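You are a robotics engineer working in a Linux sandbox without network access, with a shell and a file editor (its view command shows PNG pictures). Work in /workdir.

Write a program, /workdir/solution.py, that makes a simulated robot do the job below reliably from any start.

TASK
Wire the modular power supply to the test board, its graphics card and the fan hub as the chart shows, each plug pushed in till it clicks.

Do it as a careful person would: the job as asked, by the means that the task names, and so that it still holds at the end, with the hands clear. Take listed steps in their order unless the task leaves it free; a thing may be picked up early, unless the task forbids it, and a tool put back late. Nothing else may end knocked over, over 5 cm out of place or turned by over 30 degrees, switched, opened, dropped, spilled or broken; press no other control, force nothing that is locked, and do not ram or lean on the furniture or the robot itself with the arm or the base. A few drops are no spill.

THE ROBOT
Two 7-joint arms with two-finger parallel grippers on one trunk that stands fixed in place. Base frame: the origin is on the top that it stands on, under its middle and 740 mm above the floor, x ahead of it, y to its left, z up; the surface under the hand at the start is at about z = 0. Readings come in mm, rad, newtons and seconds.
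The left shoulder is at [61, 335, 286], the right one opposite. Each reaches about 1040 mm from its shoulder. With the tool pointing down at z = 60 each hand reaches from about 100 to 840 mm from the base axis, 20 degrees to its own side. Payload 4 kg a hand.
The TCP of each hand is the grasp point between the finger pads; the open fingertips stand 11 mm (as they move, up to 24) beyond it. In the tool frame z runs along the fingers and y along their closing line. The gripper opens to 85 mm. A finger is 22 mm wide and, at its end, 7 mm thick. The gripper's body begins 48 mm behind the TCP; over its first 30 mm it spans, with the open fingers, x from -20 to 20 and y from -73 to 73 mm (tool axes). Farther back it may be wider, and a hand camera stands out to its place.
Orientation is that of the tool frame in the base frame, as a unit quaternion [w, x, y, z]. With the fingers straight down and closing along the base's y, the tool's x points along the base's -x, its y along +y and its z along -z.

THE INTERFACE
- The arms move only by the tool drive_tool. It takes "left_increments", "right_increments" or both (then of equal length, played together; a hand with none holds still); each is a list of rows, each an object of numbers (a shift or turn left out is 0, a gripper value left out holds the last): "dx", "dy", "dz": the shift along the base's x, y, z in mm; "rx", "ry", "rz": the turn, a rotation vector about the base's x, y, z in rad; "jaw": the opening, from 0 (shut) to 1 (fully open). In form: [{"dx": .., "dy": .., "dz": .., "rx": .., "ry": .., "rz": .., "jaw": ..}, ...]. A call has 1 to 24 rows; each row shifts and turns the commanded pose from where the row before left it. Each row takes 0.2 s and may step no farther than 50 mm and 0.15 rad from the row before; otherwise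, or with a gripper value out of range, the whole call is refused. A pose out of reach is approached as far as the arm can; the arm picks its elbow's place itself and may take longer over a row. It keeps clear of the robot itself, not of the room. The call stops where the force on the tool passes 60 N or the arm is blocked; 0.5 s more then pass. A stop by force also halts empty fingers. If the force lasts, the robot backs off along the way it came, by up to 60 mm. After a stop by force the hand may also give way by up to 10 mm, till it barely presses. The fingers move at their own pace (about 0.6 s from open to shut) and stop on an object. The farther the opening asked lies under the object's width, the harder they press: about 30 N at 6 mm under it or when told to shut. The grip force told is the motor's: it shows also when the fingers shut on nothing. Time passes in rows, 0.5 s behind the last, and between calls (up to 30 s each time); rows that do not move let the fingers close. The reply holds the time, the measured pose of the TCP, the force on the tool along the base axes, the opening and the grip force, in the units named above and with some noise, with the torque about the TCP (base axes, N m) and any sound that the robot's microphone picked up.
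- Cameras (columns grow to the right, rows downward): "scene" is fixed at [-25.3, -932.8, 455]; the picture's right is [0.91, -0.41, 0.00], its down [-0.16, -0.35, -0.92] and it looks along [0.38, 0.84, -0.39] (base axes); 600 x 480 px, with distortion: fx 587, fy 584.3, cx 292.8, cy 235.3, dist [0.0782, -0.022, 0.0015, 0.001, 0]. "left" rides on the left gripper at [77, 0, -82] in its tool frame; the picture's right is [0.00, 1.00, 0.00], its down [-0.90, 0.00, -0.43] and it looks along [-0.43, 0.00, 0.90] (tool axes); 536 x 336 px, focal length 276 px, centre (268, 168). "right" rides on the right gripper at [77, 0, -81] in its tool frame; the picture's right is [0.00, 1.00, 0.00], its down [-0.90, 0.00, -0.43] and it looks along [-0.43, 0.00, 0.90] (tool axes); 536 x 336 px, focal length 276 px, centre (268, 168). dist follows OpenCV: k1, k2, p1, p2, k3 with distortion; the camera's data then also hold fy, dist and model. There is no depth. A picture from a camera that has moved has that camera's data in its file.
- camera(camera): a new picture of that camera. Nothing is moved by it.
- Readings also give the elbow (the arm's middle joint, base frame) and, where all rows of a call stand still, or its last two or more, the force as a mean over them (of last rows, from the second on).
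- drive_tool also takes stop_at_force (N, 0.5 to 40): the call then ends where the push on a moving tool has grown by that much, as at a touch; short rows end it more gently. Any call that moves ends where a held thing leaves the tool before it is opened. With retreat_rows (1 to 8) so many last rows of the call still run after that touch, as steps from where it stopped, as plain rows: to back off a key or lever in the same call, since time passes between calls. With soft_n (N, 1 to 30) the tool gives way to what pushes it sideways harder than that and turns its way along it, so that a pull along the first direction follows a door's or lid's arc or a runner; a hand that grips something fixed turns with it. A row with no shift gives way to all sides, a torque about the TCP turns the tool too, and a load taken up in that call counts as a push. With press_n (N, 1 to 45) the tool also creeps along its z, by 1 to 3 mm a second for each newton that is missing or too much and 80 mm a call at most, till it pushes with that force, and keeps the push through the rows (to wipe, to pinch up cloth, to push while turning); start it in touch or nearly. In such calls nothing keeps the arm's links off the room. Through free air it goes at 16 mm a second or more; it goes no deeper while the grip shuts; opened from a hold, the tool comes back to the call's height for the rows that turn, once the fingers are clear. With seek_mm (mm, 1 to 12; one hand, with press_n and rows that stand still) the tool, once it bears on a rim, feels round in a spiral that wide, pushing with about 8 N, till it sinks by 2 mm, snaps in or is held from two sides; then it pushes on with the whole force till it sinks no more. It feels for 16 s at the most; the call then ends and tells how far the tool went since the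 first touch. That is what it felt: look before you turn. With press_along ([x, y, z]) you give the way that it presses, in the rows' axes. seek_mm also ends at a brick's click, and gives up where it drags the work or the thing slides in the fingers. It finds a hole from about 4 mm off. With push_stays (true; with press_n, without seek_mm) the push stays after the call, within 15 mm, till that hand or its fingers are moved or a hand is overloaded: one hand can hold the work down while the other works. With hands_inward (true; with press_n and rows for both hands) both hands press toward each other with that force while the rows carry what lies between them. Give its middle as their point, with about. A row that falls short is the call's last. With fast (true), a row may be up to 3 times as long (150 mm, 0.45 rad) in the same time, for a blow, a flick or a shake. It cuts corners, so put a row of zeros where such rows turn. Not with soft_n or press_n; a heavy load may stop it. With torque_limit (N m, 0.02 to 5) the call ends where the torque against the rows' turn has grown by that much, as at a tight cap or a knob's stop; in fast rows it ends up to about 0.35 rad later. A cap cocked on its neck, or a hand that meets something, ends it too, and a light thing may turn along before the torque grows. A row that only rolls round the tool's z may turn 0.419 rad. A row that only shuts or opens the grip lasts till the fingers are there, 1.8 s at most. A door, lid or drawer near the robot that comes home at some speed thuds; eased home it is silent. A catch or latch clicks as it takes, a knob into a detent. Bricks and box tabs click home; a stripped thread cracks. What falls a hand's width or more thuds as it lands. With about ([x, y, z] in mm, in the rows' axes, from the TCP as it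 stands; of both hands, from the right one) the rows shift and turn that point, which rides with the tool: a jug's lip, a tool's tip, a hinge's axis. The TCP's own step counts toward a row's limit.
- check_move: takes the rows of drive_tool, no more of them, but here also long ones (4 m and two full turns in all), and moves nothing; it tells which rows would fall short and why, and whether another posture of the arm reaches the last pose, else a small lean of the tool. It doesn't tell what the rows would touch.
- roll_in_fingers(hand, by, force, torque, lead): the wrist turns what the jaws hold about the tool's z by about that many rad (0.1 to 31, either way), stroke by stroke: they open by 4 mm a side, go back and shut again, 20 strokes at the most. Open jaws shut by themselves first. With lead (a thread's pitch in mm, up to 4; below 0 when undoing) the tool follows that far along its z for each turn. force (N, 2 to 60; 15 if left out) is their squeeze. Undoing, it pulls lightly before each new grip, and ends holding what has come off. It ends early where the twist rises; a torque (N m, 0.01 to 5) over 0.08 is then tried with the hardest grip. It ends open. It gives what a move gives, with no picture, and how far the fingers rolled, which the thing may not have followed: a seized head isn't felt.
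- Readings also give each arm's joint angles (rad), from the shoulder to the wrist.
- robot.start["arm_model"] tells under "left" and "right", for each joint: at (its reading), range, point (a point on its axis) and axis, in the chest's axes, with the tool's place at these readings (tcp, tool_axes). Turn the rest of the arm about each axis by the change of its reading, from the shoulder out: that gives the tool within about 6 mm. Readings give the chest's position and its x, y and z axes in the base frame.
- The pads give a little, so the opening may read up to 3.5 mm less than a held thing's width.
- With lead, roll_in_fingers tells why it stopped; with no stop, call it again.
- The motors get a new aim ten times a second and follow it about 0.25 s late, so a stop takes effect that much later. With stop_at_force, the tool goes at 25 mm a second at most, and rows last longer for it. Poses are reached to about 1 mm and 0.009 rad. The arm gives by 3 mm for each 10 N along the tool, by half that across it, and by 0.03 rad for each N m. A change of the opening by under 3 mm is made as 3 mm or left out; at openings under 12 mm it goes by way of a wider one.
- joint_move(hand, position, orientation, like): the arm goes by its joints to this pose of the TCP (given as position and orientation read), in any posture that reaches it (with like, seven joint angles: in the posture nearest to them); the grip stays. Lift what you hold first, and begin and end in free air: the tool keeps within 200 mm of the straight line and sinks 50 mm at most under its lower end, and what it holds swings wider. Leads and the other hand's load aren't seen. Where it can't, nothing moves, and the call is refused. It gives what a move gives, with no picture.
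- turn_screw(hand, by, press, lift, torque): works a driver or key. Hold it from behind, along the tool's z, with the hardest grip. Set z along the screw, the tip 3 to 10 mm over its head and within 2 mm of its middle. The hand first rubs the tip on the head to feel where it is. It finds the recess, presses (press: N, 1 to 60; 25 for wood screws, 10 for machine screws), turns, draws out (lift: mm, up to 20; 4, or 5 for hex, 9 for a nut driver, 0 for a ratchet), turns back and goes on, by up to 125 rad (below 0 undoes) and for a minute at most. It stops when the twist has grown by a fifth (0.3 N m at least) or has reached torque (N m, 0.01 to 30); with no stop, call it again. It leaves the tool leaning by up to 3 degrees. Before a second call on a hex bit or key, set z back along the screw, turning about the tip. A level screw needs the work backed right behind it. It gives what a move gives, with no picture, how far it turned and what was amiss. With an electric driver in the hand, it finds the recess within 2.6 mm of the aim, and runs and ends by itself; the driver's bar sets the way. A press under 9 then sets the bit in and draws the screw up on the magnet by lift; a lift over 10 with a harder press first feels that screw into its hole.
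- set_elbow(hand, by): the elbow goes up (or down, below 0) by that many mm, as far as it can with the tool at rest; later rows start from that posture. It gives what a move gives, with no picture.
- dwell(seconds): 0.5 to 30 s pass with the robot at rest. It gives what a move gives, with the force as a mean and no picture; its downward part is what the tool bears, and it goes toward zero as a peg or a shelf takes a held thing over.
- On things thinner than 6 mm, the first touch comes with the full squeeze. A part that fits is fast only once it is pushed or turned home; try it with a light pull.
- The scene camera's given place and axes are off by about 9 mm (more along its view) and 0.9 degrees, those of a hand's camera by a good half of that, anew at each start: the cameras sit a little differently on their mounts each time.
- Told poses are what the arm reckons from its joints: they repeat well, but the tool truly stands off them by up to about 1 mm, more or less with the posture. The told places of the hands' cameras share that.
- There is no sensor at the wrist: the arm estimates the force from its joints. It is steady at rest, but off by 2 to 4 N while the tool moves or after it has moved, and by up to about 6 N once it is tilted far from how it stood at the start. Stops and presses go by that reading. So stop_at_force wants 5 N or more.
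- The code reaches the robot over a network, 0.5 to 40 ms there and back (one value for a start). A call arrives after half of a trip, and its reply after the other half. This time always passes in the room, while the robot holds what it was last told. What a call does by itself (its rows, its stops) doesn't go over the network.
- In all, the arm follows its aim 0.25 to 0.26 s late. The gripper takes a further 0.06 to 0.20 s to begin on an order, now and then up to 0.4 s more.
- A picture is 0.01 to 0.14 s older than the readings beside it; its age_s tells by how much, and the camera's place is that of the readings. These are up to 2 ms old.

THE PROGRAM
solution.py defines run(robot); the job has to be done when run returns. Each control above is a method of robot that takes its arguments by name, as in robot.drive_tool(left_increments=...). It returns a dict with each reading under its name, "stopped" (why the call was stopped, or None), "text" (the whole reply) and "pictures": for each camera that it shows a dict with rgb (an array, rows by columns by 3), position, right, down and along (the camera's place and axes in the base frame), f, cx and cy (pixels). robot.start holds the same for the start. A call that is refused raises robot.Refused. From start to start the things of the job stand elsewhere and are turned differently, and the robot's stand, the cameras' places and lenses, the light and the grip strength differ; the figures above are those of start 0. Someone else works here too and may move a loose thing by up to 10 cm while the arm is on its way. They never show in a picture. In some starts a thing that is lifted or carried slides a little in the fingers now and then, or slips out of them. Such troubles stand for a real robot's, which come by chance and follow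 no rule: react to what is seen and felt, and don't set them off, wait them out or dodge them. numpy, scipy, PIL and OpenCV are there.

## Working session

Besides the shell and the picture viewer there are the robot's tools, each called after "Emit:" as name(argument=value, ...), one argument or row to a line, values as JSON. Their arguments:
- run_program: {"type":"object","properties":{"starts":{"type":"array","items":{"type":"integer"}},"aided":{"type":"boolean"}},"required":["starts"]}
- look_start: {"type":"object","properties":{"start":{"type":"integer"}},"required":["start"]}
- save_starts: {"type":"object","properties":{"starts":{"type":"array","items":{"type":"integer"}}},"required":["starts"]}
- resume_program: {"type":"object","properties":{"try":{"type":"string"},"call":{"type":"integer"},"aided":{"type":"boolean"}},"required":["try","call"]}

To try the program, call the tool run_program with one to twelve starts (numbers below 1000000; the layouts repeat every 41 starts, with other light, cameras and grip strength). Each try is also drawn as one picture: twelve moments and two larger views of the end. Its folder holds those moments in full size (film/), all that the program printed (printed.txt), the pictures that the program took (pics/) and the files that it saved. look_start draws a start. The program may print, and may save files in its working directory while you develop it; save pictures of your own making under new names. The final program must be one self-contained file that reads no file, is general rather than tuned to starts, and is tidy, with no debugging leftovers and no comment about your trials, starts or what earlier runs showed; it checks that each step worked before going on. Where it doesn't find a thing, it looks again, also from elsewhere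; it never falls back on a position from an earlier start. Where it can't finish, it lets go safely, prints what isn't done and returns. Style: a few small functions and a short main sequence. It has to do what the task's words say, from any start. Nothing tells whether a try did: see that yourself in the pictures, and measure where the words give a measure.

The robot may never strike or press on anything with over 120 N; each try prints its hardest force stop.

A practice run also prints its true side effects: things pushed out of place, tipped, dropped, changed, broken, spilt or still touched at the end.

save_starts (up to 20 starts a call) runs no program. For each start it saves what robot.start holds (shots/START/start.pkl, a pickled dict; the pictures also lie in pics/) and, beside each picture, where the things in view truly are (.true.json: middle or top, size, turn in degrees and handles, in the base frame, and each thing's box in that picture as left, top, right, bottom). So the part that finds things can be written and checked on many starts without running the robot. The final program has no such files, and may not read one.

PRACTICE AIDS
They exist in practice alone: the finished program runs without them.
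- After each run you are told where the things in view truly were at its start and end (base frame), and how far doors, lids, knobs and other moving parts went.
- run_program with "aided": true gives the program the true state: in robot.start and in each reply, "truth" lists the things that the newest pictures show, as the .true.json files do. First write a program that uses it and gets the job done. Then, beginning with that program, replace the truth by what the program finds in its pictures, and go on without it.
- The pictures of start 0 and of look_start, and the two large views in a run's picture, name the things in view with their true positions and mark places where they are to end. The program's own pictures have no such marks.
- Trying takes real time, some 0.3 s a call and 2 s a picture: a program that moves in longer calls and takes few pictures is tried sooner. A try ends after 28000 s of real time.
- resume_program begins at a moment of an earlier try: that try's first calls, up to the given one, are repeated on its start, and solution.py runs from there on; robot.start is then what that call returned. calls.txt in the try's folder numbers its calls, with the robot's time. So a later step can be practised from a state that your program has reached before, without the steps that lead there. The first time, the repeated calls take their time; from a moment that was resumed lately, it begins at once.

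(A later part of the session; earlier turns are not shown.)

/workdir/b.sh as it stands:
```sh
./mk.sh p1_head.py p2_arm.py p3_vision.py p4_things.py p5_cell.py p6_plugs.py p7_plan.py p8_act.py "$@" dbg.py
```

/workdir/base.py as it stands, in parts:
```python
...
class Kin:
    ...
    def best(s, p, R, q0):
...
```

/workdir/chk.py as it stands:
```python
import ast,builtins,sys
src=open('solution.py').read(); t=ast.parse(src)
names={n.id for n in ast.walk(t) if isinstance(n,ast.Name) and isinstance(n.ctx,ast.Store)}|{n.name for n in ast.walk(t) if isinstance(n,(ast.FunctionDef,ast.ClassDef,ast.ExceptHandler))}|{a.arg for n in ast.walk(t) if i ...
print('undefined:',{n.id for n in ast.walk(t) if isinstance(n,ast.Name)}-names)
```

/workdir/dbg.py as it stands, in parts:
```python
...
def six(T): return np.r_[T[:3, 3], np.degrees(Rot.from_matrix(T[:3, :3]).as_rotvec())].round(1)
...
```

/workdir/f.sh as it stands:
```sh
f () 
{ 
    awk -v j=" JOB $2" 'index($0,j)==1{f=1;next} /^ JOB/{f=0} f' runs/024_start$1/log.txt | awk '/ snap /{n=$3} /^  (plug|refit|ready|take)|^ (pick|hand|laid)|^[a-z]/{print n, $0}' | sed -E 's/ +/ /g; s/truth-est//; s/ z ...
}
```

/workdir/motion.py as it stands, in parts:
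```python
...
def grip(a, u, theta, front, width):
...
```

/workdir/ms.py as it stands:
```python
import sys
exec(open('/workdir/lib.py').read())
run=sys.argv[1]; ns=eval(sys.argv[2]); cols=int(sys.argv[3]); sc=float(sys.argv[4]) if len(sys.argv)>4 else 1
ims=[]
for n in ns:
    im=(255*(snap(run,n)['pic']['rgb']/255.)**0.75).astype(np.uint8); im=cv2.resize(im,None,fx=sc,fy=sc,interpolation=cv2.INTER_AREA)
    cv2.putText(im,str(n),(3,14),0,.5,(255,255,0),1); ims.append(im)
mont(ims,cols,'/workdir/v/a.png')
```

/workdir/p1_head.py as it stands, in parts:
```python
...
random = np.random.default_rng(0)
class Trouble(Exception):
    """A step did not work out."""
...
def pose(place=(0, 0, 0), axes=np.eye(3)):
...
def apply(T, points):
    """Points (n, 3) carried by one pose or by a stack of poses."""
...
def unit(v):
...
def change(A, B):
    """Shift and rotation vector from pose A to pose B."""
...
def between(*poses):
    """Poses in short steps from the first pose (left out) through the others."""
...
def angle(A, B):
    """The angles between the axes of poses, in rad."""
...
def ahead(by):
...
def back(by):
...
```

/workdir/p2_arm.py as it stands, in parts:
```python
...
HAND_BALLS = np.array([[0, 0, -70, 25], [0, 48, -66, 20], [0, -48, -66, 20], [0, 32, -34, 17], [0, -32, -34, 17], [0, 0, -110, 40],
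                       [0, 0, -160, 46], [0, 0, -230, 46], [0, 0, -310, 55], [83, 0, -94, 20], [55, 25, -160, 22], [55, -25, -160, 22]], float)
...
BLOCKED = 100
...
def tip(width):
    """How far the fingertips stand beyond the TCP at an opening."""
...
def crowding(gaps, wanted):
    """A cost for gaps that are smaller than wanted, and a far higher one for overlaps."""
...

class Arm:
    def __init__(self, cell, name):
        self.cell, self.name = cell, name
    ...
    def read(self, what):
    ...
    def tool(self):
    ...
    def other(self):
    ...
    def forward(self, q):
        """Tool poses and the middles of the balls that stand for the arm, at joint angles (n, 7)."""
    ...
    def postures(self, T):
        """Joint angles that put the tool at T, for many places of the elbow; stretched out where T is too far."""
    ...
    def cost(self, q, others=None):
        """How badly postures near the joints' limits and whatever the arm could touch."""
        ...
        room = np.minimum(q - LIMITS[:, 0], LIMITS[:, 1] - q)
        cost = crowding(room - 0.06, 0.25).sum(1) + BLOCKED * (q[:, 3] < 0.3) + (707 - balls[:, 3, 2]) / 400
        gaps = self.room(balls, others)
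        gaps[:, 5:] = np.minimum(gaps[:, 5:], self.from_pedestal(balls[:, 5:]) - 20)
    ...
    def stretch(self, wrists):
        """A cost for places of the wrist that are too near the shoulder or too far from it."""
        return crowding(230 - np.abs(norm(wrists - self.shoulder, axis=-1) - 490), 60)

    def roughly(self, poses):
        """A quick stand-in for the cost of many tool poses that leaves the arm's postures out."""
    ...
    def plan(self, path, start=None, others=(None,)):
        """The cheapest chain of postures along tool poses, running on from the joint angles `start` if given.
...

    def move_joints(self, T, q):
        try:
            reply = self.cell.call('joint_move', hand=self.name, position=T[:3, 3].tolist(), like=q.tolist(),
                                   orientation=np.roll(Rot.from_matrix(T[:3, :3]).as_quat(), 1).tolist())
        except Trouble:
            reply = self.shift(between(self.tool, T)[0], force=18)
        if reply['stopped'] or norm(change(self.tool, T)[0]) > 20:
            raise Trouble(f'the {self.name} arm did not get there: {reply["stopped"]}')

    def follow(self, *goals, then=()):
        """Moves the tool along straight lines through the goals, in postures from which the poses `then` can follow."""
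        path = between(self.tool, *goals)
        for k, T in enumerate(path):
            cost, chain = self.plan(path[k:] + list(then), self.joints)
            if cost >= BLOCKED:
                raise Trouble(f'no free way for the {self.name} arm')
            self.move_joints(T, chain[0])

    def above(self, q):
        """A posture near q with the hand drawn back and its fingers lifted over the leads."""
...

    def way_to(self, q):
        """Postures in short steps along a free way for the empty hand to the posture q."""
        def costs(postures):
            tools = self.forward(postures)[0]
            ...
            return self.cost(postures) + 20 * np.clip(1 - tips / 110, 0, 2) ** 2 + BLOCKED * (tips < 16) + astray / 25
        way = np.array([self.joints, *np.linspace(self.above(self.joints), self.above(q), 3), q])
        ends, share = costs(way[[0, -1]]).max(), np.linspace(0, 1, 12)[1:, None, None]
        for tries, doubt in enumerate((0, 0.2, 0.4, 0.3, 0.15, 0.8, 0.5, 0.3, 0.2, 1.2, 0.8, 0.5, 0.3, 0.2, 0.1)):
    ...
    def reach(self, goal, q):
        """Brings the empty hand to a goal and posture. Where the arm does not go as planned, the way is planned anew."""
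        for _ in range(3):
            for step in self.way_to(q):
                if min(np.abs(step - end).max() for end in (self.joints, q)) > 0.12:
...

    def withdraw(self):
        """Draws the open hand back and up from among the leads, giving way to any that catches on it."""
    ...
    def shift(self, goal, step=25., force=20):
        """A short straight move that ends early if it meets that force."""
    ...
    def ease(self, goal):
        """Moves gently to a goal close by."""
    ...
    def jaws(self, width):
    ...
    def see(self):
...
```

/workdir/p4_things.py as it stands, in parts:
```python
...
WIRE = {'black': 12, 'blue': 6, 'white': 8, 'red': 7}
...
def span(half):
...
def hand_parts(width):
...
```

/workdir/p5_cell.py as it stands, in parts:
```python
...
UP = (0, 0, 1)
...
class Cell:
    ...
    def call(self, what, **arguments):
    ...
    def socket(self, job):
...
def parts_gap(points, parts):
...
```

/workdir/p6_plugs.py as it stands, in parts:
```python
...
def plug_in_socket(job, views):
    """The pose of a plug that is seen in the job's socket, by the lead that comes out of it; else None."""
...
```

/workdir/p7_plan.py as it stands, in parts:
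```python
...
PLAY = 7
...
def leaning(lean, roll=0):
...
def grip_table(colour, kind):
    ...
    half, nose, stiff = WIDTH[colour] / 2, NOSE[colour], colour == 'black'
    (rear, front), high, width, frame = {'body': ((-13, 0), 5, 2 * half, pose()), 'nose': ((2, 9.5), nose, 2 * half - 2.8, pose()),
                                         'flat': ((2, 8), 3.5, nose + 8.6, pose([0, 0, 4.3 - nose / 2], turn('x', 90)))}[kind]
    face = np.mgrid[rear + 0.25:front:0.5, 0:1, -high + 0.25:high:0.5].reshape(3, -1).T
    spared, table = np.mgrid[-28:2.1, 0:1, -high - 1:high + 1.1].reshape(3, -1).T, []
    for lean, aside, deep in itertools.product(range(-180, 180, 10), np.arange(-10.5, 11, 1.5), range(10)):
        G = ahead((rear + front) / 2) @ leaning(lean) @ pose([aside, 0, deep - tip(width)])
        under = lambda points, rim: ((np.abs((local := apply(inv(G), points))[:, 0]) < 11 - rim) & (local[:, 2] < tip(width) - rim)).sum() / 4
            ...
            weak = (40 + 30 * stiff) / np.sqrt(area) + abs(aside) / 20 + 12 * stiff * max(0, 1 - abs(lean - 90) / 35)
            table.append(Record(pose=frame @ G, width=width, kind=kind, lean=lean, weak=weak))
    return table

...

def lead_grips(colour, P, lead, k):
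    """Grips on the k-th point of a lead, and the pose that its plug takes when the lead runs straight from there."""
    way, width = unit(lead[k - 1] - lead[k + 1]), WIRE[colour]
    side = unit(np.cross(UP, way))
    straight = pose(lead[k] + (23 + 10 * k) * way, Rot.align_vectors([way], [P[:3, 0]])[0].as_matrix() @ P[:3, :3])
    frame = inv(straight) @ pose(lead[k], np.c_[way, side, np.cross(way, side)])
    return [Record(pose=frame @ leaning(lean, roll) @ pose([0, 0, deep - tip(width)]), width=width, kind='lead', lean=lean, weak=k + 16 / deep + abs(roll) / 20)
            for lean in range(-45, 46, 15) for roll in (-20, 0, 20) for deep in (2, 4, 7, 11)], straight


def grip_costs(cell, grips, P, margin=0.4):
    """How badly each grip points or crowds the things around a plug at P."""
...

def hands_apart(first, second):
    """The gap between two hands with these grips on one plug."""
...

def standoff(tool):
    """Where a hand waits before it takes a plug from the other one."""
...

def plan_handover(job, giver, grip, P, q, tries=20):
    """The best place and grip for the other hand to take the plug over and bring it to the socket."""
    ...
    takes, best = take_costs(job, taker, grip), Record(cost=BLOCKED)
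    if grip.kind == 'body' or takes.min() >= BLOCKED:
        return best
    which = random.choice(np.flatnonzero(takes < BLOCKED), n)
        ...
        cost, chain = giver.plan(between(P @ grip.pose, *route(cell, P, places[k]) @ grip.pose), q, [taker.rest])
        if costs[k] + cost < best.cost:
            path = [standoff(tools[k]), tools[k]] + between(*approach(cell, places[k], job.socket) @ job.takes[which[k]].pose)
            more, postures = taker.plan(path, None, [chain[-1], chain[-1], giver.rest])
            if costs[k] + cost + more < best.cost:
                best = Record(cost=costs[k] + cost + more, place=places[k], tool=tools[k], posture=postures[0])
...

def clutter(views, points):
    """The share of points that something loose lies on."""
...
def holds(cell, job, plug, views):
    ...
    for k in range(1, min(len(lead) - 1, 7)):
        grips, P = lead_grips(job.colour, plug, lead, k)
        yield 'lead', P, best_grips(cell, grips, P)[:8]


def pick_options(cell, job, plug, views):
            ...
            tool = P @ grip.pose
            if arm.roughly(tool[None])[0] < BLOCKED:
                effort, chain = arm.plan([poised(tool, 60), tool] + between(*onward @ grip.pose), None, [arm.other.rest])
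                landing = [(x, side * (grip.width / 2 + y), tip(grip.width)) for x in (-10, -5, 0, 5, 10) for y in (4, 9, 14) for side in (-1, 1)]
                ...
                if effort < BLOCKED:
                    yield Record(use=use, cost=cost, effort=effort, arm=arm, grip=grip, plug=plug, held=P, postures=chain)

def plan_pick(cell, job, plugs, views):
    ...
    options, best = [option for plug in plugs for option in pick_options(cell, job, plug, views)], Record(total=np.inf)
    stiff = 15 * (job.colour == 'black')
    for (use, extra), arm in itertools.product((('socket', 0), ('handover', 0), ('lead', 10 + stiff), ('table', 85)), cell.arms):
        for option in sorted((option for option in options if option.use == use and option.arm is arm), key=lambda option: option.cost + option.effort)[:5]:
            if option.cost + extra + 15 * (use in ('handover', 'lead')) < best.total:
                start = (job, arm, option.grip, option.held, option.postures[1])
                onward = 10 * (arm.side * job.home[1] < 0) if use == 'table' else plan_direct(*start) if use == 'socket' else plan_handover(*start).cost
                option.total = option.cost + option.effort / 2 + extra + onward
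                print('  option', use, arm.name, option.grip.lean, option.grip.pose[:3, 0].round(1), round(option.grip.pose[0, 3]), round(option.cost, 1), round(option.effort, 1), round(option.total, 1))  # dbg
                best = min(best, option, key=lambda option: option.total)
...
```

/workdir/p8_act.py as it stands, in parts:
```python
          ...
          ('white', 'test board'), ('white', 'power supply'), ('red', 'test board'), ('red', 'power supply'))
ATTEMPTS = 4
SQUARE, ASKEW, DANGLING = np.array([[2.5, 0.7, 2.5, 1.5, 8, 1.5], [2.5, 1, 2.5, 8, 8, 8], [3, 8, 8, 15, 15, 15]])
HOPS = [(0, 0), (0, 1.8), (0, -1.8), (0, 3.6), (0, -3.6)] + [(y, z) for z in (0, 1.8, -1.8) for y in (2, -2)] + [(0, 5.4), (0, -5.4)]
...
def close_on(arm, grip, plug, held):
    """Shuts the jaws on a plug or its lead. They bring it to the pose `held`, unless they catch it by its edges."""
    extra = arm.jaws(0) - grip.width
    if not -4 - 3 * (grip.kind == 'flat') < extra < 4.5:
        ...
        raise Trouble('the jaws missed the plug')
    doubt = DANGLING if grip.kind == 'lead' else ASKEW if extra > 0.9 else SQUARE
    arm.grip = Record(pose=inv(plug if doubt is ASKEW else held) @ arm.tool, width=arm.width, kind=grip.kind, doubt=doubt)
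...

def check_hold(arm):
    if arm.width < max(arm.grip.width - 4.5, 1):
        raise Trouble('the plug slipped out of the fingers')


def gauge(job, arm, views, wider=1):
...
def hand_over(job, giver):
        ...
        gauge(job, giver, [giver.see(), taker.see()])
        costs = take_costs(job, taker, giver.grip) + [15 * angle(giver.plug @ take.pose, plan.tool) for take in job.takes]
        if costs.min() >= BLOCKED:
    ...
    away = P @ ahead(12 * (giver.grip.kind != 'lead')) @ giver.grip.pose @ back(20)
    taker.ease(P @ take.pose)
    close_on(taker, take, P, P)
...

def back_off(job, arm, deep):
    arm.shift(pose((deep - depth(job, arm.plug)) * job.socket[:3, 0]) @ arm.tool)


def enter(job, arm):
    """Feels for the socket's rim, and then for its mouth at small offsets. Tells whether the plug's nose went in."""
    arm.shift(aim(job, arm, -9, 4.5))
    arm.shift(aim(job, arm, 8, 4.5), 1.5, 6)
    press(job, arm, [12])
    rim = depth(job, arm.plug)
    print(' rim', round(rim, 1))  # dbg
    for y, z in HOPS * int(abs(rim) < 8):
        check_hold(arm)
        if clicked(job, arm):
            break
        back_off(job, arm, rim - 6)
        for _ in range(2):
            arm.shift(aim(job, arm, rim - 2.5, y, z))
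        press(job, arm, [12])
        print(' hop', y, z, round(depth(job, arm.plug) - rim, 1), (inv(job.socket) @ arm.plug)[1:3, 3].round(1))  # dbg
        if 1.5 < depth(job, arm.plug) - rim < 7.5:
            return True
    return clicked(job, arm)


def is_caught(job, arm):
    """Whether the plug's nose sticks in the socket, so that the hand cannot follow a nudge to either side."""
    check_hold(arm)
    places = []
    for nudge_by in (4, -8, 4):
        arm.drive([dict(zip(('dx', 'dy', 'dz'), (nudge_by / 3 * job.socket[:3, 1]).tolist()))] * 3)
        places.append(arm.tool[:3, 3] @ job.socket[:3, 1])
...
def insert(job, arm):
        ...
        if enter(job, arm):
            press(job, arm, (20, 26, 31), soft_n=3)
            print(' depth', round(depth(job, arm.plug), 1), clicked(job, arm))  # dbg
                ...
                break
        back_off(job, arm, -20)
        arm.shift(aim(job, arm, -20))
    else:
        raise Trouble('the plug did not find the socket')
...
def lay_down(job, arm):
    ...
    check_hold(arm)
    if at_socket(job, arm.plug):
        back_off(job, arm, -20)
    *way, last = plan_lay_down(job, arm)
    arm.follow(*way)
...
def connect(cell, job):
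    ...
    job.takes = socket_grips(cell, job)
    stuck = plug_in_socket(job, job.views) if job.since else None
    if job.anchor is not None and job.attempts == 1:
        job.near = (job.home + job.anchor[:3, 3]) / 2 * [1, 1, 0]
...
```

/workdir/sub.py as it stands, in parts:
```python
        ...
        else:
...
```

```bash
cd /workdir && mkdir -p bak && cp p*.py bak/ && cat > e1.py <<'E'
from sub import sub
sub('p2_arm.py', [
("""        cost = crowding(room - 0.06, 0.25).sum(1) + BLOCKED * (q[:, 3] < 0.3) + (707 - balls[:, 3, 2]) / 400
""", """        cost = crowding(room - 0.06, 0.25).sum(1) + BLOCKED * (q[:, 3] < 0.3) + (707 - balls[:, 3, 2]) / 400 + behind(balls[:, 14])
"""),
("""        \"\"\"A cost for places of the wrist that are too near the shoulder or too far from it.\"\"\"
        return crowding(230 - np.abs(norm(wrists - self.shoulder, axis=-1) - 490), 60)
""", """        \"\"\"A cost for places of the wrist that are too near the shoulder, too far from it or behind it.\"\"\"
        return crowding(230 - np.abs(norm(wrists - self.shoulder, axis=-1) - 490), 60) + behind(wrists)
"""),
("""class Arm:
""", """def behind(wrists):
    return np.maximum(60 - wrists[..., 0], 0) / 8


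class Arm:
"""),
(("    def move_joints(self, T, q):", "    def follow("), """    def move_joints(self, T, q):
        \"\"\"Goes to a pose and posture close by, or else straight towards the pose. Tells whether the tool got there.\"\"\"
        try:
            reply = self.cell.call('joint_move', hand=self.name, position=T[:3, 3].tolist(), like=q.tolist(),
                                   orientation=np.roll(Rot.from_matrix(T[:3, :3]).as_quat(), 1).tolist())
        except Trouble:
            reply = self.shift(between(self.tool, T)[0], force=18)
        if reply['stopped']:
            raise Trouble(f'the {self.name} arm was stopped: {reply["stopped"]}')
        return norm(change(self.tool, T)[0]) < 20

"""),
("""            if cost >= BLOCKED:
                raise Trouble(f'no free way for the {self.name} arm')
            self.move_joints(T, chain[0])
""", """            if cost >= BLOCKED or not self.move_joints(T, chain[0]):
                raise Trouble(f'no free way for the {self.name} arm')
"""),
("""    def way_to(self, q):
        \"\"\"Postures in short steps along a free way for the empty hand to the posture q.\"\"\"
""", """    def way_to(self, q, detour):
        \"\"\"Postures in short steps along a free way for the empty hand to the posture q. The search begins with a random detour of that size.\"\"\"
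"""),
("""        way = np.array([self.joints, *np.linspace(self.above(self.joints), self.above(q), 3), q])
""", """        way = np.array([self.joints, *np.linspace(self.above(self.joints), self.above(q), 3) + detour * random.normal(size=(3, 7)), q])
"""),
(("        for _ in range(3):\n            for step in self.way_to(q):", "    def withdraw("), """        for detour in (0, 0, 0.15, 0.3, 0.45):
            for step in self.way_to(q, detour):
                if min(np.abs(step - end).max() for end in (self.joints, q)) > 0.12:
                    if not self.move_joints(self.forward(step)[0][0], step) or np.abs(step - self.joints).max() > 0.45:
                        break
            else:
                if self.move_joints(goal, q):
                    return
        raise Trouble(f'the {self.name} arm did not get there')

"""),
])
sub('p7_plan.py', [
("""            table.append(Record(pose=frame @ G, width=width, kind=kind, lean=lean, weak=weak))
""", """            front = apply(G, [(x, 0, tip(width)) for x in span(11)])[:, 0].max()
            table.append(Record(pose=frame @ G, width=width, kind=kind, lean=lean, weak=weak, front=front))
"""),
("""    (rear, front), high, width, frame = {""", """    (rear, fore), high, width, frame = {"""),
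("rear + 0.25:front:0.5", "rear + 0.25:fore:0.5"), ("ahead((rear + front) / 2)", "ahead((rear + fore) / 2)"),
(("def lead_grips(", "def grip_costs("), '''def lead_grips(colour, P, lead, k):
    """Grips on the k-th point of the lead of a plug at P."""
    way, width = unit(lead[k - 1] - lead[k + 1]), WIRE[colour]
    side = unit(np.cross(UP, way))
    frame = inv(P) @ pose(lead[k], np.c_[way, side, np.cross(way, side)])
    return [Record(pose=frame @ leaning(lean, roll) @ pose([0, 0, deep - tip(width)]), width=width, kind='lead', lean=lean, weak=10 + k + 16 / deep + abs(roll) / 20)
            for lean in range(-45, 46, 15) for roll in (-20, 0, 20) for deep in (2, 4, 7, 11)]


'''),
(("def hands_apart(", "def standoff("), '''def hands_apart(grip, takes):
    """The gaps between a hand with this grip on a plug and the other hand with each of those."""
    tools = inv(grip.pose) @ np.array([take.pose for take in takes])
    balls, fingers = apply(tools, HAND_BALLS[:, :3]), apply(tools, finger_points(takes[0].width))
    gaps = norm(balls[:, :, None] - HAND_BALLS[:, :3], axis=-1) - HAND_BALLS[:, 3:] - HAND_BALLS[:, 3]
    return np.min([gaps.min((1, 2)) / 2, *(parts_gap(fingers, hand_parts(grip.width + play)).min(1) for play in (0, 2 * PLAY))], 0)


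def socket_grips(cell, job):
    """The grips that suit the job's socket, each with the effort that it takes either arm to bring it there.

    Some stay far back on the plug, to leave room for another hand. The stiff black lead gives way towards the latch's far side only."""
    grips = [grip for grip in GRIPS[job.colour, 'body'] if job.colour != 'black' or grip.lean <= 90]
    takes = {take.pose.tobytes(): take for limit in (30, -2, -5) for take in best_grips(cell, [grip for grip in grips if grip.front < limit], job.socket)}
    for take in takes.values():
        take.efforts = {arm: arm.plan([job.socket @ ahead(x) @ take.pose for x in (-32, 0)], None, [arm.other.rest])[0] for arm in cell.arms}
    return list(takes.values())


def take_costs(job, taker, grip):
    """What it costs an arm to take a plug that is held by this grip with each of the grips that suit the socket."""
    gaps = hands_apart(grip, job.takes)
    costs = [take.cost + take.efforts[taker] / (1 + (take.efforts[taker] < BLOCKED)) for take in job.takes]
    return costs + crowding(gaps - 1.5, 4) / 2 + BLOCKED * ((gaps < 1.5) | (grip.kind in ('body', 'lead')))


'''),
("    if grip.kind == 'body' or takes.min() >= BLOCKED:\n", "    if takes.min() >= BLOCKED:\n"),
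("""def clutter(views, points):""", '''def choose_take(job, giver):
    """The grip with which the waiting hand can best take the plug, as it now sits in the other one, and bring it to the socket."""
    taker, P = giver.other, giver.plug
    costs = take_costs(job, taker, giver.grip) + [15 * angle(P @ take.pose, taker.tool) for take in job.takes]
    for k in np.argsort(costs)[:min(8, (costs < BLOCKED).sum())]:
        there, onward = between(taker.tool, P @ job.takes[k].pose), between(*approach(giver.cell, P, job.socket) @ job.takes[k].pose)
        if taker.plan(there + onward, taker.joints, [giver.joints] * len(there) + [giver.rest])[0] < BLOCKED:
            return job.takes[k]
    raise Trouble('the plug has turned in the fingers')


def clutter(views, points):'''),
("""        grips, P = lead_grips(job.colour, plug, lead, k)
        yield 'lead', P, best_grips(cell, grips, P)[:8]
""", """        yield 'table', plug, best_grips(cell, lead_grips(job.colour, plug, lead, k), plug)[:8]
"""),
("""            if arm.roughly(tool[None])[0] < BLOCKED:
""", """            later = take_costs(job, arm.other, grip).min() if use == 'handover' else 0
            if later + arm.roughly(tool[None])[0] < BLOCKED:
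"""),
("yield Record(use=use, cost=cost, effort=effort,", "yield Record(use=use, cost=cost, effort=effort, later=later,"),
("""    stiff = 15 * (job.colour == 'black')
    for (use, extra), arm in itertools.product((('socket', 0), ('handover', 0), ('lead', 10 + stiff), ('table', 85)), cell.arms):
        for option in sorted((option for option in options if option.use == use and option.arm is arm), key=lambda option: option.cost + option.effort)[:5]:
            if option.cost + extra + 15 * (use in ('handover', 'lead')) < best.total:
""", """    options.sort(key=lambda option: option.cost + option.effort + option.later)
    for (use, extra), arm in itertools.product((('socket', 0), ('handover', 0), ('table', 85)), cell.arms):
        for option in [option for option in options if option.use == use and option.arm is arm][:5]:
            if option.cost + option.later + extra < best.total:
"""),
("print('  option', use, arm.name,", "print('  option', use, arm.name, option.grip.kind,"),
])
sub('p8_act.py', [
("ATTEMPTS = 4\n", "ATTEMPTS = 8\n"),
("SQUARE, ASKEW, DANGLING = np.array([[2.5, 0.7, 2.5, 1.5, 8, 1.5], [2.5, 1, 2.5, 8, 8, 8], [3, 8, 8, 15, 15, 15]])", "SQUARE, ASKEW = np.array([[2.5, 0.7, 2.5, 1.5, 8, 1.5], [2.5, 1, 2.5, 8, 8, 8]])"),
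("extra = arm.jaws(0) - grip.width", "extra = arm.jaws(grip.width - 12) - grip.width"),
("doubt = DANGLING if grip.kind == 'lead' else ASKEW if extra > 0.9 else SQUARE", "doubt = ASKEW if extra > 0.9 else SQUARE"),
("""    check_hold(arm)
    if grip.kind == 'lead':
        gauge(job, arm, [arm.see()])
    return arm
""", """    check_hold(arm)
    return arm
"""),
(("        costs = take_costs(job, taker, giver.grip) + [15", "    taker.ease("), """        take, P = choose_take(job, giver), giver.plug
        taker.shift(P @ take.pose @ back(gap))
    print('  take', take.lean, take.pose[:3, 0].round(1), round(take.front), hands_apart(giver.grip, [take]).round(1))  # dbg
    away = P @ ahead(12) @ giver.grip.pose @ back(20)
"""),
(("def back_off(", "def is_caught("), '''def back_off(job, arm, deep):
    """Draws the plug straight back till its nose is less deep than that. The arm first gives up the push that is in it."""
    for _ in range(3):
        if depth(job, arm.plug) > deep:
            arm.shift(pose((deep - 7 - depth(job, arm.plug)) * job.socket[:3, 0]) @ arm.tool)


def enter(job, arm):
    """Feels for the socket's rim, and then for its mouth at small offsets. Tells whether the plug's nose went in."""
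    arm.shift(aim(job, arm, -9, 4.5))
    arm.shift(aim(job, arm, 8, 4.5), 1.5, 6)
    press(job, arm, [12])
    rim = depth(job, arm.plug)
    print(' rim', round(rim, 1))  # dbg
    for y, z in HOPS * int(abs(rim) < 8):
        check_hold(arm)
        if clicked(job, arm):
            break
        back_off(job, arm, rim - 1.5)
        for _ in range(2):
            arm.shift(aim(job, arm, rim - 2.5, y, z))
        press(job, arm, [12])
        print(' hop', y, z, round(depth(job, arm.plug) - rim, 1), (inv(job.socket) @ arm.plug)[1:3, 3].round(1))  # dbg
        if 1.3 < depth(job, arm.plug) - rim < 7.5:
            press(job, arm, [20], soft_n=3)
            if depth(job, arm.plug) - rim > 3.3:
                return True
    return clicked(job, arm)


'''),
("press(job, arm, (20, 26, 31), soft_n=3)", "press(job, arm, (26, 31), 6, soft_n=3)"),
("""        back_off(job, arm, -20)
        arm.shift(aim(job, arm, -20))
""", """        back_off(job, arm, -13)
        arm.shift(aim(job, arm, -20))
"""),
("""    if at_socket(job, arm.plug):
        back_off(job, arm, -20)
""", """    if at_socket(job, arm.plug):
        back_off(job, arm, -13)
"""),
("""    stuck = plug_in_socket(job, job.views) if job.since else None
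""", """    stuck, job.since = plug_in_socket(job, job.views) if job.since else None, 0
"""),
])
E
python3 e1.py && ./b.sh x3.py && python3 chk.py; time python3 t52.py "red power supply 0" "(0,21,25,37,3,9,12)" 2>&1 | cut -c1-200
```

```text
undefined: set()
024_start0 ['red', 'power', 'supply', '0'] [286. 151.  10.] [  85.   18. -125.] takes [(0, 12, 5, 3), (0, 5, 1, 2), (-10, 12, 5, 2), (-10, 5, 1, 1), (10, 12, 5, 112), (10, 5, 1, 110), (-20, 12, 6, 3),
    right flat 10 cost 73 eff 5 turn 29 take 8 -> 30
    right flat 20 cost 73 eff 5 turn 29 take 11 -> 36
    right flat 10 cost 73 eff 8 turn 29 take 8 -> 28
024_start21 ['red', 'power', 'supply', '0'] [305. 151.  10.] [ 59.  28. -90.] takes [(0, 12, 3, 216), (0, 5, 1, 215), (-10, 12, 3, 8), (-10, 5, 1, 6), (10, 12, 5, 223), (10, 5, 4, 345), (-20, 12, 4, 4
    right flat 20 cost 60 eff 4 turn 0 take 23 -> 53
    right flat 20 cost 60 eff 4 turn 0 take 23 -> 54
024_start25 ['red', 'power', 'supply', '0'] [315. 100.  10.] [ 53.  28. -91.] takes [(0, 12, 3, 217), (0, 5, 3, 380), (-10, 12, 3, 111), (-10, 5, 1, 112), (10, 12, 10, 235), (10, 5, 160, 806), (-20, 1
    right flat 10 cost 61 eff 5 turn 1 take 20 -> 44
    right flat 10 cost 61 eff 8 turn 1 take 20 -> 44
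024_start37 ['red', 'power', 'supply', '0'] [223. 192.  10.] [  94.   23. -131.] takes [(0, 12, 3, 5), (0, 5, 1, 4), (-10, 12, 3, 2), (-10, 5, 1, 2), (10, 12, 3, 113), (10, 5, 1, 112), (-20, 12, 4, 3)
024_start3 ['red', 'power', 'supply', '0'] [172. 159.   9.] [114.  14. -83.] takes [(0, 12, 1, 2), (0, 5, 3, 2), (-10, 12, 1, 2), (-10, 5, 3, 2), (10, 12, 1, 3), (10, 5, 3, 3), (-20, 12, 2, 3), (-20, 
024_start9 ['red', 'power', 'supply', '0'] [281. 199.   8.] [ 76.  10. -81.] takes [(0, 12, 4, 8), (0, 5, 1, 7), (-10, 12, 4, 3), (-10, 5, 1, 2), (10, 12, 5, 216), (10, 5, 3, 215), (-20, 12, 5, 3), (-
    right flat 10 cost 67 eff 3 turn 9 take 9 -> 100
    right flat 10 cost 67 eff 5 turn 9 take 9 -> 100
    right flat 10 cost 71 eff 2 turn 9 take 9 -> 100
024_start12 ['red', 'power', 'supply', '0'] [273. 144.   9.] [ 77.  17. -90.] takes [(0, 12, 1, 112), (0, 5, 3, 110), (-10, 12, 1, 4), (-10, 5, 3, 2), (10, 12, 2, 216), (10, 5, 3, 216), (-20, 12, 2, 3
    right flat 20 cost 67 eff 3 turn 0 take 13 -> 38
    right flat 10 cost 68 eff 4 turn 0 take 9 -> 28
    right flat 20 cost 67 eff 4 turn 0 take 13 -> 38
real	0m45.873s
user	0m44.168s
sys	0m1.383s
```

```bash
cd /workdir && cat > t59.py <<'E'
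from t52 import *
for s in eval(sys.argv[2]):
    run=f'024_start{s}'
    for job,last,Ps in cases(run):
        if not ' '.join(job[1:]).startswith(sys.argv[1]): continue
        c,j,vs=setup(run,job,last); P0=Ps[0]
        print(run,job[1:],six(P0)[:3].round(),Rot.from_matrix(P0[:3,:3]).as_euler('ZYX',degrees=True).round())
        for use,P,grips in holds(c,j,P0,vs):
            if use!='handover' or not grips: continue
            print('  ',grips[0].kind,'turn',round(np.degrees(angle(P,P0))),' '.join(f"{g.lean}{'+' if g.pose[0,0]>0 else '-'}:c{g.cost:.0f},"+'/'.join(f"t{min(take_costs(j,a.other,g).min(),999):.0f}r{a.roughly((P@g.pose)[None])[0]:.0f}" for a in c.arms) for g in grips[:10]))
E
python3 t59.py "red power supply 0" "(37,3,9,21)"
```

```text
024_start37 ['red', 'power', 'supply', '0'] [223. 192.  10.] [  94.   23. -131.]
024_start3 ['red', 'power', 'supply', '0'] [172. 159.   9.] [114.  14. -83.]
024_start9 ['red', 'power', 'supply', '0'] [281. 199.   8.] [ 76.  10. -81.]
   flat turn 9 10+:c8,t169r127/t9r0 10-:c8,t169r127/t9r0 0+:c10,t116r166/t7r0 0-:c10,t116r166/t7r0 20+:c10,t169r4/t168r0 20-:c10,t169r4/t168r0 -60+:c13,t8r587/t6r1606 -60-:c13,t8r245/t6r1264
   flat turn 9 10+:c12,t165r0/t9r0 10-:c12,t165r0/t9r0
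024_start21 ['red', 'power', 'supply', '0'] [305. 151.  10.] [ 59.  28. -90.]
   flat turn 0 20+:c11,t171r0/t23r0 20-:c11,t171r0/t23r0
```

```bash
cd /workdir && ls runs/024_start37 | grep -v snap | head -20; source f.sh; f 37 "red test board 0"; f 37 "red power supply 0"; python3 - <<'E'
import re
L=open('/workdir/runs/024_start37/log.txt').read().split('\n')
job=None
for l in L:
    if l.startswith(' JOB'): job=l; print(); print(l,end=': ')
    if ' snap ' in l and ('red' in (job or '') or 'white' in (job or '')): print(l.split()[2]+l.split()[3][0],end=' ')
E
```

```text
calls.pkl
calls.txt
film
film.png
log.txt
notes.pkl
pics
printed.txt
solution.py
90 plug red [297.5 417.6 5.1] [37 0 0] -0.5 0.42 0.83 |  [-0.5 0. 0.1] yaw 38.0 tilt 90
90 plug red [328. 378. 5.] [37 0 0] -0.3 0.38 0.81 |  [-0.4 -0.6 0.1] yaw 38.0 tilt 90
90 pick handover left nose 0 13 [328. 378. 5. -0. 0.4 37.1] 84
91 refit red [327.8 378.3 5. ] [37 -2 0] [0. 0.3 -0. -0.1 -2. 0.4] 141 144 [0.35 0.85] |  [-0.3 -0.9 0.5] yaw 38.0 tilt 90
91 handover 24 [274.4 178.3 208. -30.3 51.5 54.7]
93 refit red [275.6 178.5 207.5] [64 58 3] [0.3 -1.1 0.1 0.8 0.3 2.2] 116 113 [0.17 0.38] |  [-0.2 1.3 -0.2] yaw 60.0 tilt 33
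95 refit red [275.3 178.1 206.8] [64 58 4] [0.4 0. -0.8 0.3 0.3 0.4] 124 126 [0.18 0.38] |  [-0.6 1.3 0.5] yaw 60.0 tilt 33
95 take 90 [0. 0. 1.] 4.6
96 refit red [200.9 11.6 148. ] [128 89 -51] [0.4 -0.3 0.6 0.4 -0.5 -0.8] 44 48 [0.2 0.08] |  [-1.2 -0.5 0.2] yaw 180.0 tilt 3
96 ready red [200.9 11.6 148. ] [128 89 -51] |  [-1.2 -0.5 0.2] yaw 180.0 tilt 3
96 ok red-t
102 plug red [223.2 191.9 10.2] [94 23 -131] -0.2 0.36 0.7 |  [0.9 0.6 -0.3] yaw 252.0 tilt 68
102 pick table left body 160 -12 [223.2 191.9 10.2 -110.2 -98.8 69.7] 154
103 refit red [223.1 191.7 10.1] [94 23 -132] [-0.1 0.1 0.1 -0.8 -0. -0. ] 124 125 [0.36 0.5 ] |  [1. 0.4 -0.4] yaw 252.0 tilt 68
103 red plug, power supply: the plug must be taken anew
103 laid [309.6 282.1 12. -130. -98.8 32.5]

 JOB black power supply 0: 
 JOB black test board 0: 
 JOB black test board 1: 
 JOB blue power supply 0: 
 JOB blue fan hub 0: 
 JOB white test board 0: 52l 53l 54l 55l 56l 57l 58l 59l 60l 
 JOB white test board 1: 61l 62l 63l 64l 65l 66l 67l 68l 69r 70r 71l 72r 73l 74l 
 JOB white power supply 0: 75r 76r 77l 78l 79l 80l 81l 82l 
 JOB red test board 0: 83l 84l 85l 86l 87l 88l 89l 90l 91l 92l 93r 94l 95r 96r 
 JOB red power supply 0: 97r 98r 99l 100l 101l 102l 103l 
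 JOB red power supply 1: 104r 105r 106l 107l 108l 109l 110l 111l 
 JOB red power supply 2: 112r 113r 114l 115l 116l 117l 118r 119r 120r 121r 122l 
 JOB red power supply 3: 123r 124r 125r 126r 127r 128r 129r 130r 131r 132r 133l 134l 135l 136l 137r 138r 139r 140r 141r 142r 143l 144l 145r 146r 147r 148r 149r 150r 151r 152r 153r 154r 
 JOB end check: 
```

```bash
cd /workdir && python3 ms.py 024_start37 "[54,77,85,86,99,100,101,102,106]" 3 1
```

```text
(no output)
```

View /workdir/v/a.png

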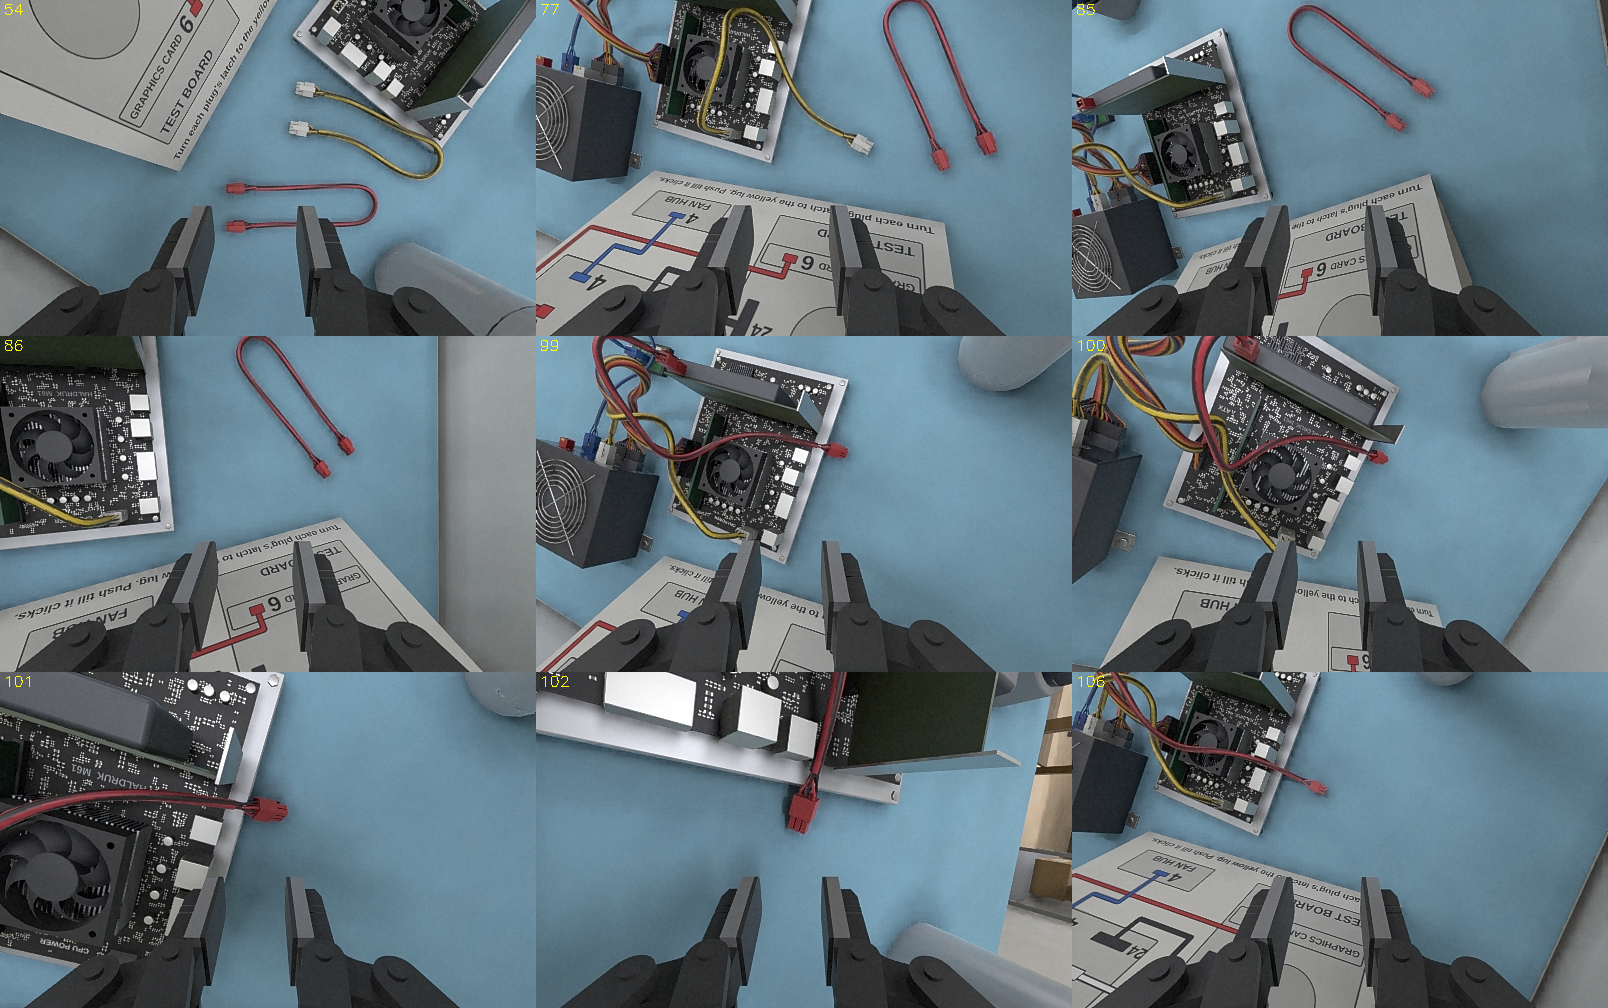

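```bash
cd /workdir && cat > t60.py <<'E'
from t52 import *
import inspect
src=open('p7_plan.py').read(); i=src.index('def plan_handover'); src=src[i:src.index('def choose_take')]
src=src.replace("        if costs[k] + cost < best.cost:","        print('     cand',round(costs[k]),'giver',round(cost),places[k][:3,3].round(),Rot.from_matrix(places[k][:3,:3]).as_euler('ZYX',degrees=True).round(),job.takes[which[k]].lean,'gz',gives[k][:3,2].round(1),'tz',tools[k][:3,2].round(1),np.round([giver.cost(q[None],taker.rest)[0] for q in chain]))\n        if costs[k] + cost < best.cost:").replace("            if costs[k] + cost + more <","            print('          taker',round(more),np.round([taker.cost(q[None],o)[0] for q,o in zip(postures,[chain[-1]]*2+[giver.rest]*20)]))\n            if costs[k] + cost + more <")
exec(src)
run=f'024_start{sys.argv[2]}'
for job,last,Ps in cases(run):
    if not ' '.join(job[1:]).startswith(sys.argv[1]): continue
    c,j,vs=setup(run,job,last)
    O=sorted([o for o in pick_options(c,j,Ps[0],vs) if o.use=='handover'],key=lambda o:o.cost+o.effort+o.later)
    for o in O[:int(sys.argv[3])]:
        print(o.arm.name,o.grip.kind,o.grip.lean,o.postures[1].round(1)); print(plan_handover(j,o.arm,o.grip,o.held,o.postures[1],8).cost)
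E
python3 t60.py "red power supply 0" 9 2
```

```text
right flat 10 [1.2 0.9 0.  1.3 0.  0.9 0.1]
     cand 22 giver 1 [ 344. -111.  195.] [ 50.  17. -45.] 10 gz [-0.6  0.4 -0.7] tz [ 0.5 -0.5 -0.7] [0. 0. 0. 0.]
          taker 137 [  0.   2.   0.   0. 132.   3.   1.]
     cand 22 giver 1 [ 322. -165.  177.] [ 60.  10. -44.] 10 gz [-0.6  0.4 -0.7] tz [ 0.6 -0.3 -0.7] [0. 0. 0. 0.]
          taker 137 [  0.   3.   0.   2. 131.   2.   1.]
     cand 22 giver 1 [ 257. -195.  174.] [ 30.  14. -44.] 10 gz [-0.4  0.6 -0.7] tz [ 0.3 -0.6 -0.7] [0. 0. 0. 0. 0.]
          taker 138 [  0.   3.   0. 132.   3.   1.]
     cand 22 giver 1 [ 298. -126.  181.] [ 13.  19. -41.] 10 gz [-0.2  0.7 -0.7] tz [ 0.1 -0.6 -0.8] [0. 0. 0. 0.]
          taker 137 [  0.   2.   0. 132.   3.   1.]
     cand 22 giver 1 [ 336. -176.  178.] [ 45.  18. -36.] 10 gz [-0.6  0.6 -0.6] tz [ 0.3 -0.5 -0.8] [0. 0. 0. 0. 0.]
          taker 136 [  0.   2.   0. 132.   3.   1.]
     cand 22 giver 1 [336. -56. 211.] [ 37.  10. -36.] 10 gz [-0.4  0.7 -0.6] tz [ 0.4 -0.4 -0.8] [0. 0. 0. 0.]
          taker 137 [  0.   3.   0. 132.   3.   1.]
     cand 22 giver 2 [372.   7. 157.] [  6.  10. -32.] 10 gz [-0.   0.8 -0.5] tz [ 0.1 -0.5 -0.9] [0. 0. 0. 0.]
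          taker 136 [  0.   2.   0.   0. 132.   3.   1.]
     cand 22 giver 1 [ 242. -133.  158.] [ 33.  30. -39.] 10 gz [-0.5  0.6 -0.6] tz [ 0.1 -0.6 -0.8] [0. 0. 0. 0.]
          taker 138 [  1.   3.   0. 132.   3.   1.]
100
right flat 0 [ 1.2  1.1 -0.   1.   0.   1.2  0.1]
     cand 19 giver 3 [ 276. -117.  175.] [ 44.  15. -40.] 10 gz [-0.7  0.4 -0.6] tz [ 0.4 -0.5 -0.8] [3. 0. 0. 0.]
          taker 116 [  0.   1.   0. 109.   2.   1.]
     cand 19 giver 3 [ 293. -139.  152.] [ 31.  16. -43.] 10 gz [-0.5  0.5 -0.7] tz [ 0.3 -0.6 -0.7] [3. 0. 0. 0.]
          taker 116 [  1.   2.   0. 109.   2.   1.]
     cand 20 giver 4 [ 296. -114.  170.] [ 12.  15. -30.] 10 gz [-0.3  0.8 -0.5] tz [ 0.  -0.5 -0.9] [3. 0. 0. 0.]
          taker 114 [  0.   1.   0. 110.   3.   1.]
     cand 20 giver 3 [297. -74. 160.] [ 28.  14. -38.] 10 gz [-0.5  0.6 -0.6] tz [ 0.3 -0.5 -0.8] [3. 0. 0. 0.]
          taker 116 [  2.   3.   0. 110.   3.   1.]
     cand 20 giver 3 [ 300. -126.  172.] [ 32.  15. -37.] 10 gz [-0.6  0.6 -0.6] tz [ 0.3 -0.5 -0.8] [3. 0. 0. 0.]
          taker 136 [  0.   0.   0. 132.   3.   1.]
     cand 20 giver 3 [312. -38. 166.] [ -2.  14. -45.] 0 gz [-0.1  0.7 -0.7] tz [-0.2 -0.7 -0.7] [4. 0. 0. 0.]
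          taker 4 [0. 2. 1. 1. 0. 0.]
     cand 20 giver 4 [ 403. -141.  189.] [ 29.  13. -42.] 10 gz [-0.5  0.6 -0.6] tz [ 0.3 -0.6 -0.8] [3. 0. 0. 0. 4.]
          taker 114 [  0.   1.   0. 110.   3.   1.]
     cand 20 giver 3 [378. -87. 204.] [ 27.   8. -39.] 0 gz [-0.4  0.7 -0.6] tz [ 0.2 -0.6 -0.8] [3. 0. 0. 0.]
          taker 4 [0. 2. 0. 1. 0. 0.]
27.05803787418213
```

```bash
cd /workdir && cat > e2.py <<'E'
from sub import sub
sub('p7_plan.py', [
("""    for take in takes.values():
        take.efforts = {arm: arm.plan([job.socket @ ahead(x) @ take.pose for x in (-32, 0)], None, [arm.other.rest])[0] for arm in cell.arms}
""", """    way = approach(cell, job.socket @ ahead(-32), job.socket)[-3:]
    for take in takes.values():
        take.efforts = {arm: arm.plan(way @ take.pose, None, [arm.other.rest])[0] for arm in cell.arms}
""")])
E
python3 e2.py; R="024_start0 024_start3 024_start9 024_start10 024_start12 024_start14"; R2="024_start17 024_start20 024_start21 024_start25 024_start37 024_start38"; (for j in "red power supply" "white power supply 0" "black test board 0"; do python3 t38.py "$j" $R; done > /tmp/a.txt 2>&1 &  for j in "red power supply" "white power supply 0" "black test board 0"; do python3 t38.py "$j" $R2; done > /tmp/b.txt 2>&1; wait); cat /tmp/a.txt /tmp/b.txt | grep -v '^  option' | grep . | sed -E "s/'//g; s/ +/ /g; s/024_start//" | cut -c1-170
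```

```text
0 [red, power, supply, 0] 107 -> handover right flat 10 cost 73 8 105 [ 286. 151. 10. -109. -84. 64.] 6s
0 [red, power, supply, 1] 114 -> table left body 150 cost 67 1 152 [ 288. 174. 10. -112. -96. 70.] 3s
0 [red, power, supply, 2] 122 -> socket left body 10 cost 73 2 75 [298. 183. 8. -7. 23. 88.] 10s
3 [red, power, supply, 0] 110 -> table left lead 30 cost 66 7 154 [172. 159. 9. -65. -75. 100.] 1s
3 [red, power, supply, 3] 170 -> table left lead 0 cost 14 1 99 [ 371. -129. 70. 89. -6. -3.] 2s
9 [red, power, supply, 0] 233 -> handover right flat 0 cost 69 5 98 [281. 199. 8. -74. -47. 69.] 5s
9 [red, power, supply, 2] 294 -> handover right flat -20 cost 25 1 45 [ 399. -126. 96. -91. 14. -35.] 13s
10 [red, power, supply, 0] 209 -> handover right flat 20 cost 65 4 90 [286. 190. 10. -79. -44. 85.] 7s
12 [red, power, supply, 0] 127 -> handover right flat 10 cost 68 4 98 [273. 144. 9. -85. -50. 73.] 7s
12 [red, power, supply, 1] 144 -> socket left body 10 cost 20 4 24 [ 287. -292. 36. -7. 13. -36.] 8s
14 [red, power, supply, 2] 88 -> socket left body 0 cost 73 6 78 [379. 344. 5. 2. 0. 17.] 11s
0 [white, power, supply, 0] 71 -> handover left flat 170 cost 63 1 91 [387. 148. 13. 32. 59. 44.] 7s
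3 [white, power, supply, 0] 80 -> socket left body 0 cost 61 6 65 [347. 316. 6. -10. 7. 41.] 7s
9 [white, power, supply, 0] 126 -> socket left body -10 cost 75 3 77 [251. 142. 13. 15. 70. 71.] 6s
10 [white, power, supply, 0] 178 -> socket left body 10 cost 62 2 63 [363. 275. 6. -9. 10. 53.] 7s
12 [white, power, supply, 0] 79 -> socket left body -30 cost 70 4 75 [352. 179. 10. -38. -12. 55.] 5s
14 [white, power, supply, 0] 78 -> socket left body 0 cost 61 2 64 [439. 244. 7. -13. 19. 58.] 9s
0 [black, test, board, 0] 21 -> handover right nose 0 cost 41 5 76 [ 330. -277. 5. 1. 2. -16.] 7s
3 [black, test, board, 0] 21 -> handover right nose 0 cost 42 2 72 [ 323. -182. 5. 1. 4. -22.] 9s
9 [black, test, board, 0] 29 -> handover right nose -50 cost 50 1 88 [ 268. -312. 6. 3. 5. -33.] 7s
10 [black, test, board, 0] 21 -> handover right nose 0 cost 46 2 75 [ 375. -250. 6. 2. 2. -29.] 10s
12 [black, test, board, 0] 21 -> handover left nose 10 cost 41 6 101 [ 289. -322. 5. 0. 2. -18.] 4s
14 [black, test, board, 0] 21 -> handover right nose 0 cost 44 2 74 [ 375. -251. 5. 1. 2. -28.] 10s
17 [red, power, supply, 0] 264 -> handover left flat 10 cost 64 1 93 [444. 210. 10. -89. -24. 68.] 6s
20 [red, power, supply, 0] 235 -> handover right flat 10 cost 68 7 101 [272. 188. 10. -70. -45. 89.] 7s
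20 [red, power, supply, 1] 246 -> handover right flat 10 cost 66 5 95 [320. 259. 7. -74. -67. 77.] 11s
21 [red, power, supply, 0] 139 -> handover right flat 20 cost 60 4 115 [305. 151. 10. -94. -26. 67.] 3s
21 [red, power, supply, 1] 148 -> handover right flat 0 cost 66 5 94 [234. 201. 8. -84. -50. 67.] 9s
21 [red, power, supply, 2] 160 -> table right lead 15 cost 69 15 172 [125. 182. 8. -50. -85. 108.] 4s
25 [red, power, supply, 0] 160 -> handover right flat 10 cost 61 5 108 [315. 100. 10. -95. -21. 63.] 3s
25 [red, power, supply, 1] 167 -> handover right flat 10 cost 65 6 115 [203. 144. 9. -83. -59. 84.] 4s
25 [red, power, supply, 2] 184 -> table left lead 45 cost 35 6 122 [ 174. -326. 9. -62. 60. -45.] 1s
25 [red, power, supply, 3] 191 -> table left lead 15 cost 34 7 123 [ 174. -323. 9. -65. 60. -42.] 0s
37 [red, power, supply, 0] 102 -> table left body 160 cost 66 6 154 [ 223. 192. 10. -110. -99. 70.] 3s
37 [red, power, supply, 1] 109 -> socket left body 20 cost 67 8 75 [290. 236. 6. -14. 11. 88.] 9s
37 [red, power, supply, 2] 121 -> table left lead 15 cost 38 8 127 [ 330. -132. 9. 61. -14. -35.] 3s
38 [red, power, supply, 1] 181 -> table left lead 30 cost 67 1 152 [397. 137. 11. 58. 68. 23.] 1s
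38 [red, power, supply, 2] 188 -> table left lead 30 cost 66 1 152 [397. 137. 11. 57. 68. 23.] 1s
38 [red, power, supply, 3] 195 -> table left lead 45 cost 66 1 152 [397. 137. 11. 57. 68. 24.] 1s
17 [white, power, supply, 0] 169 -> handover left flat 10 cost 62 2 92 [348. 276. 12. -88. -25. 66.] 6s
20 [white, power, supply, 0] 141 -> socket left body 0 cost 65 1 67 [433. 247. 8. -21. 13. 59.] 9s
21 [white, power, supply, 0] 101 -> handover right flat 10 cost 67 2 101 [ 249. 231. 11. -45. -139. 73.] 11s
25 [white, power, supply, 0] 123 -> handover right flat 0 cost 69 4 95 [185. 115. 10. -45. -10. 46.] 9s
37 [white, power, supply, 0] 80 -> socket left body -10 cost 64 3 66 [333. 285. 6. -12. 3. 76.] 9s
38 [white, power, supply, 0] 76 -> handover right flat -180 cost 81 7 111 [341. 284. 10. 19. 56. 121.] 10s
17 [black, test, board, 0] 21 -> handover right nose 10 cost 45 2 78 [ 388. -251. 6. 3. 6. -26.] 11s
20 [black, test, board, 0] 21 -> handover right nose 0 cost 49 2 77 [ 371. -253. 6. 4. 6. -30.] 9s
21 [black, test, board, 0] 21 -> handover right nose -60 cost 48 2 88 [ 206. -306. 7. 1. -3. -32.] 7s
25 [black, test, board, 0] 21 -> table left body 0 cost 35 6 133 [ 237. -320. 5. 0. 3. -12.] 4s
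37 [black, test, board, 0] 21 -> handover right nose -60 cost 52 7 89 [ 275. -253. 5. 1. 4. -32.] 7s
38 [black, test, board, 0] 21 -> handover right nose -10 cost 49 6 85 [ 287. -314. 5. -0. 2. -40.] 10s
```

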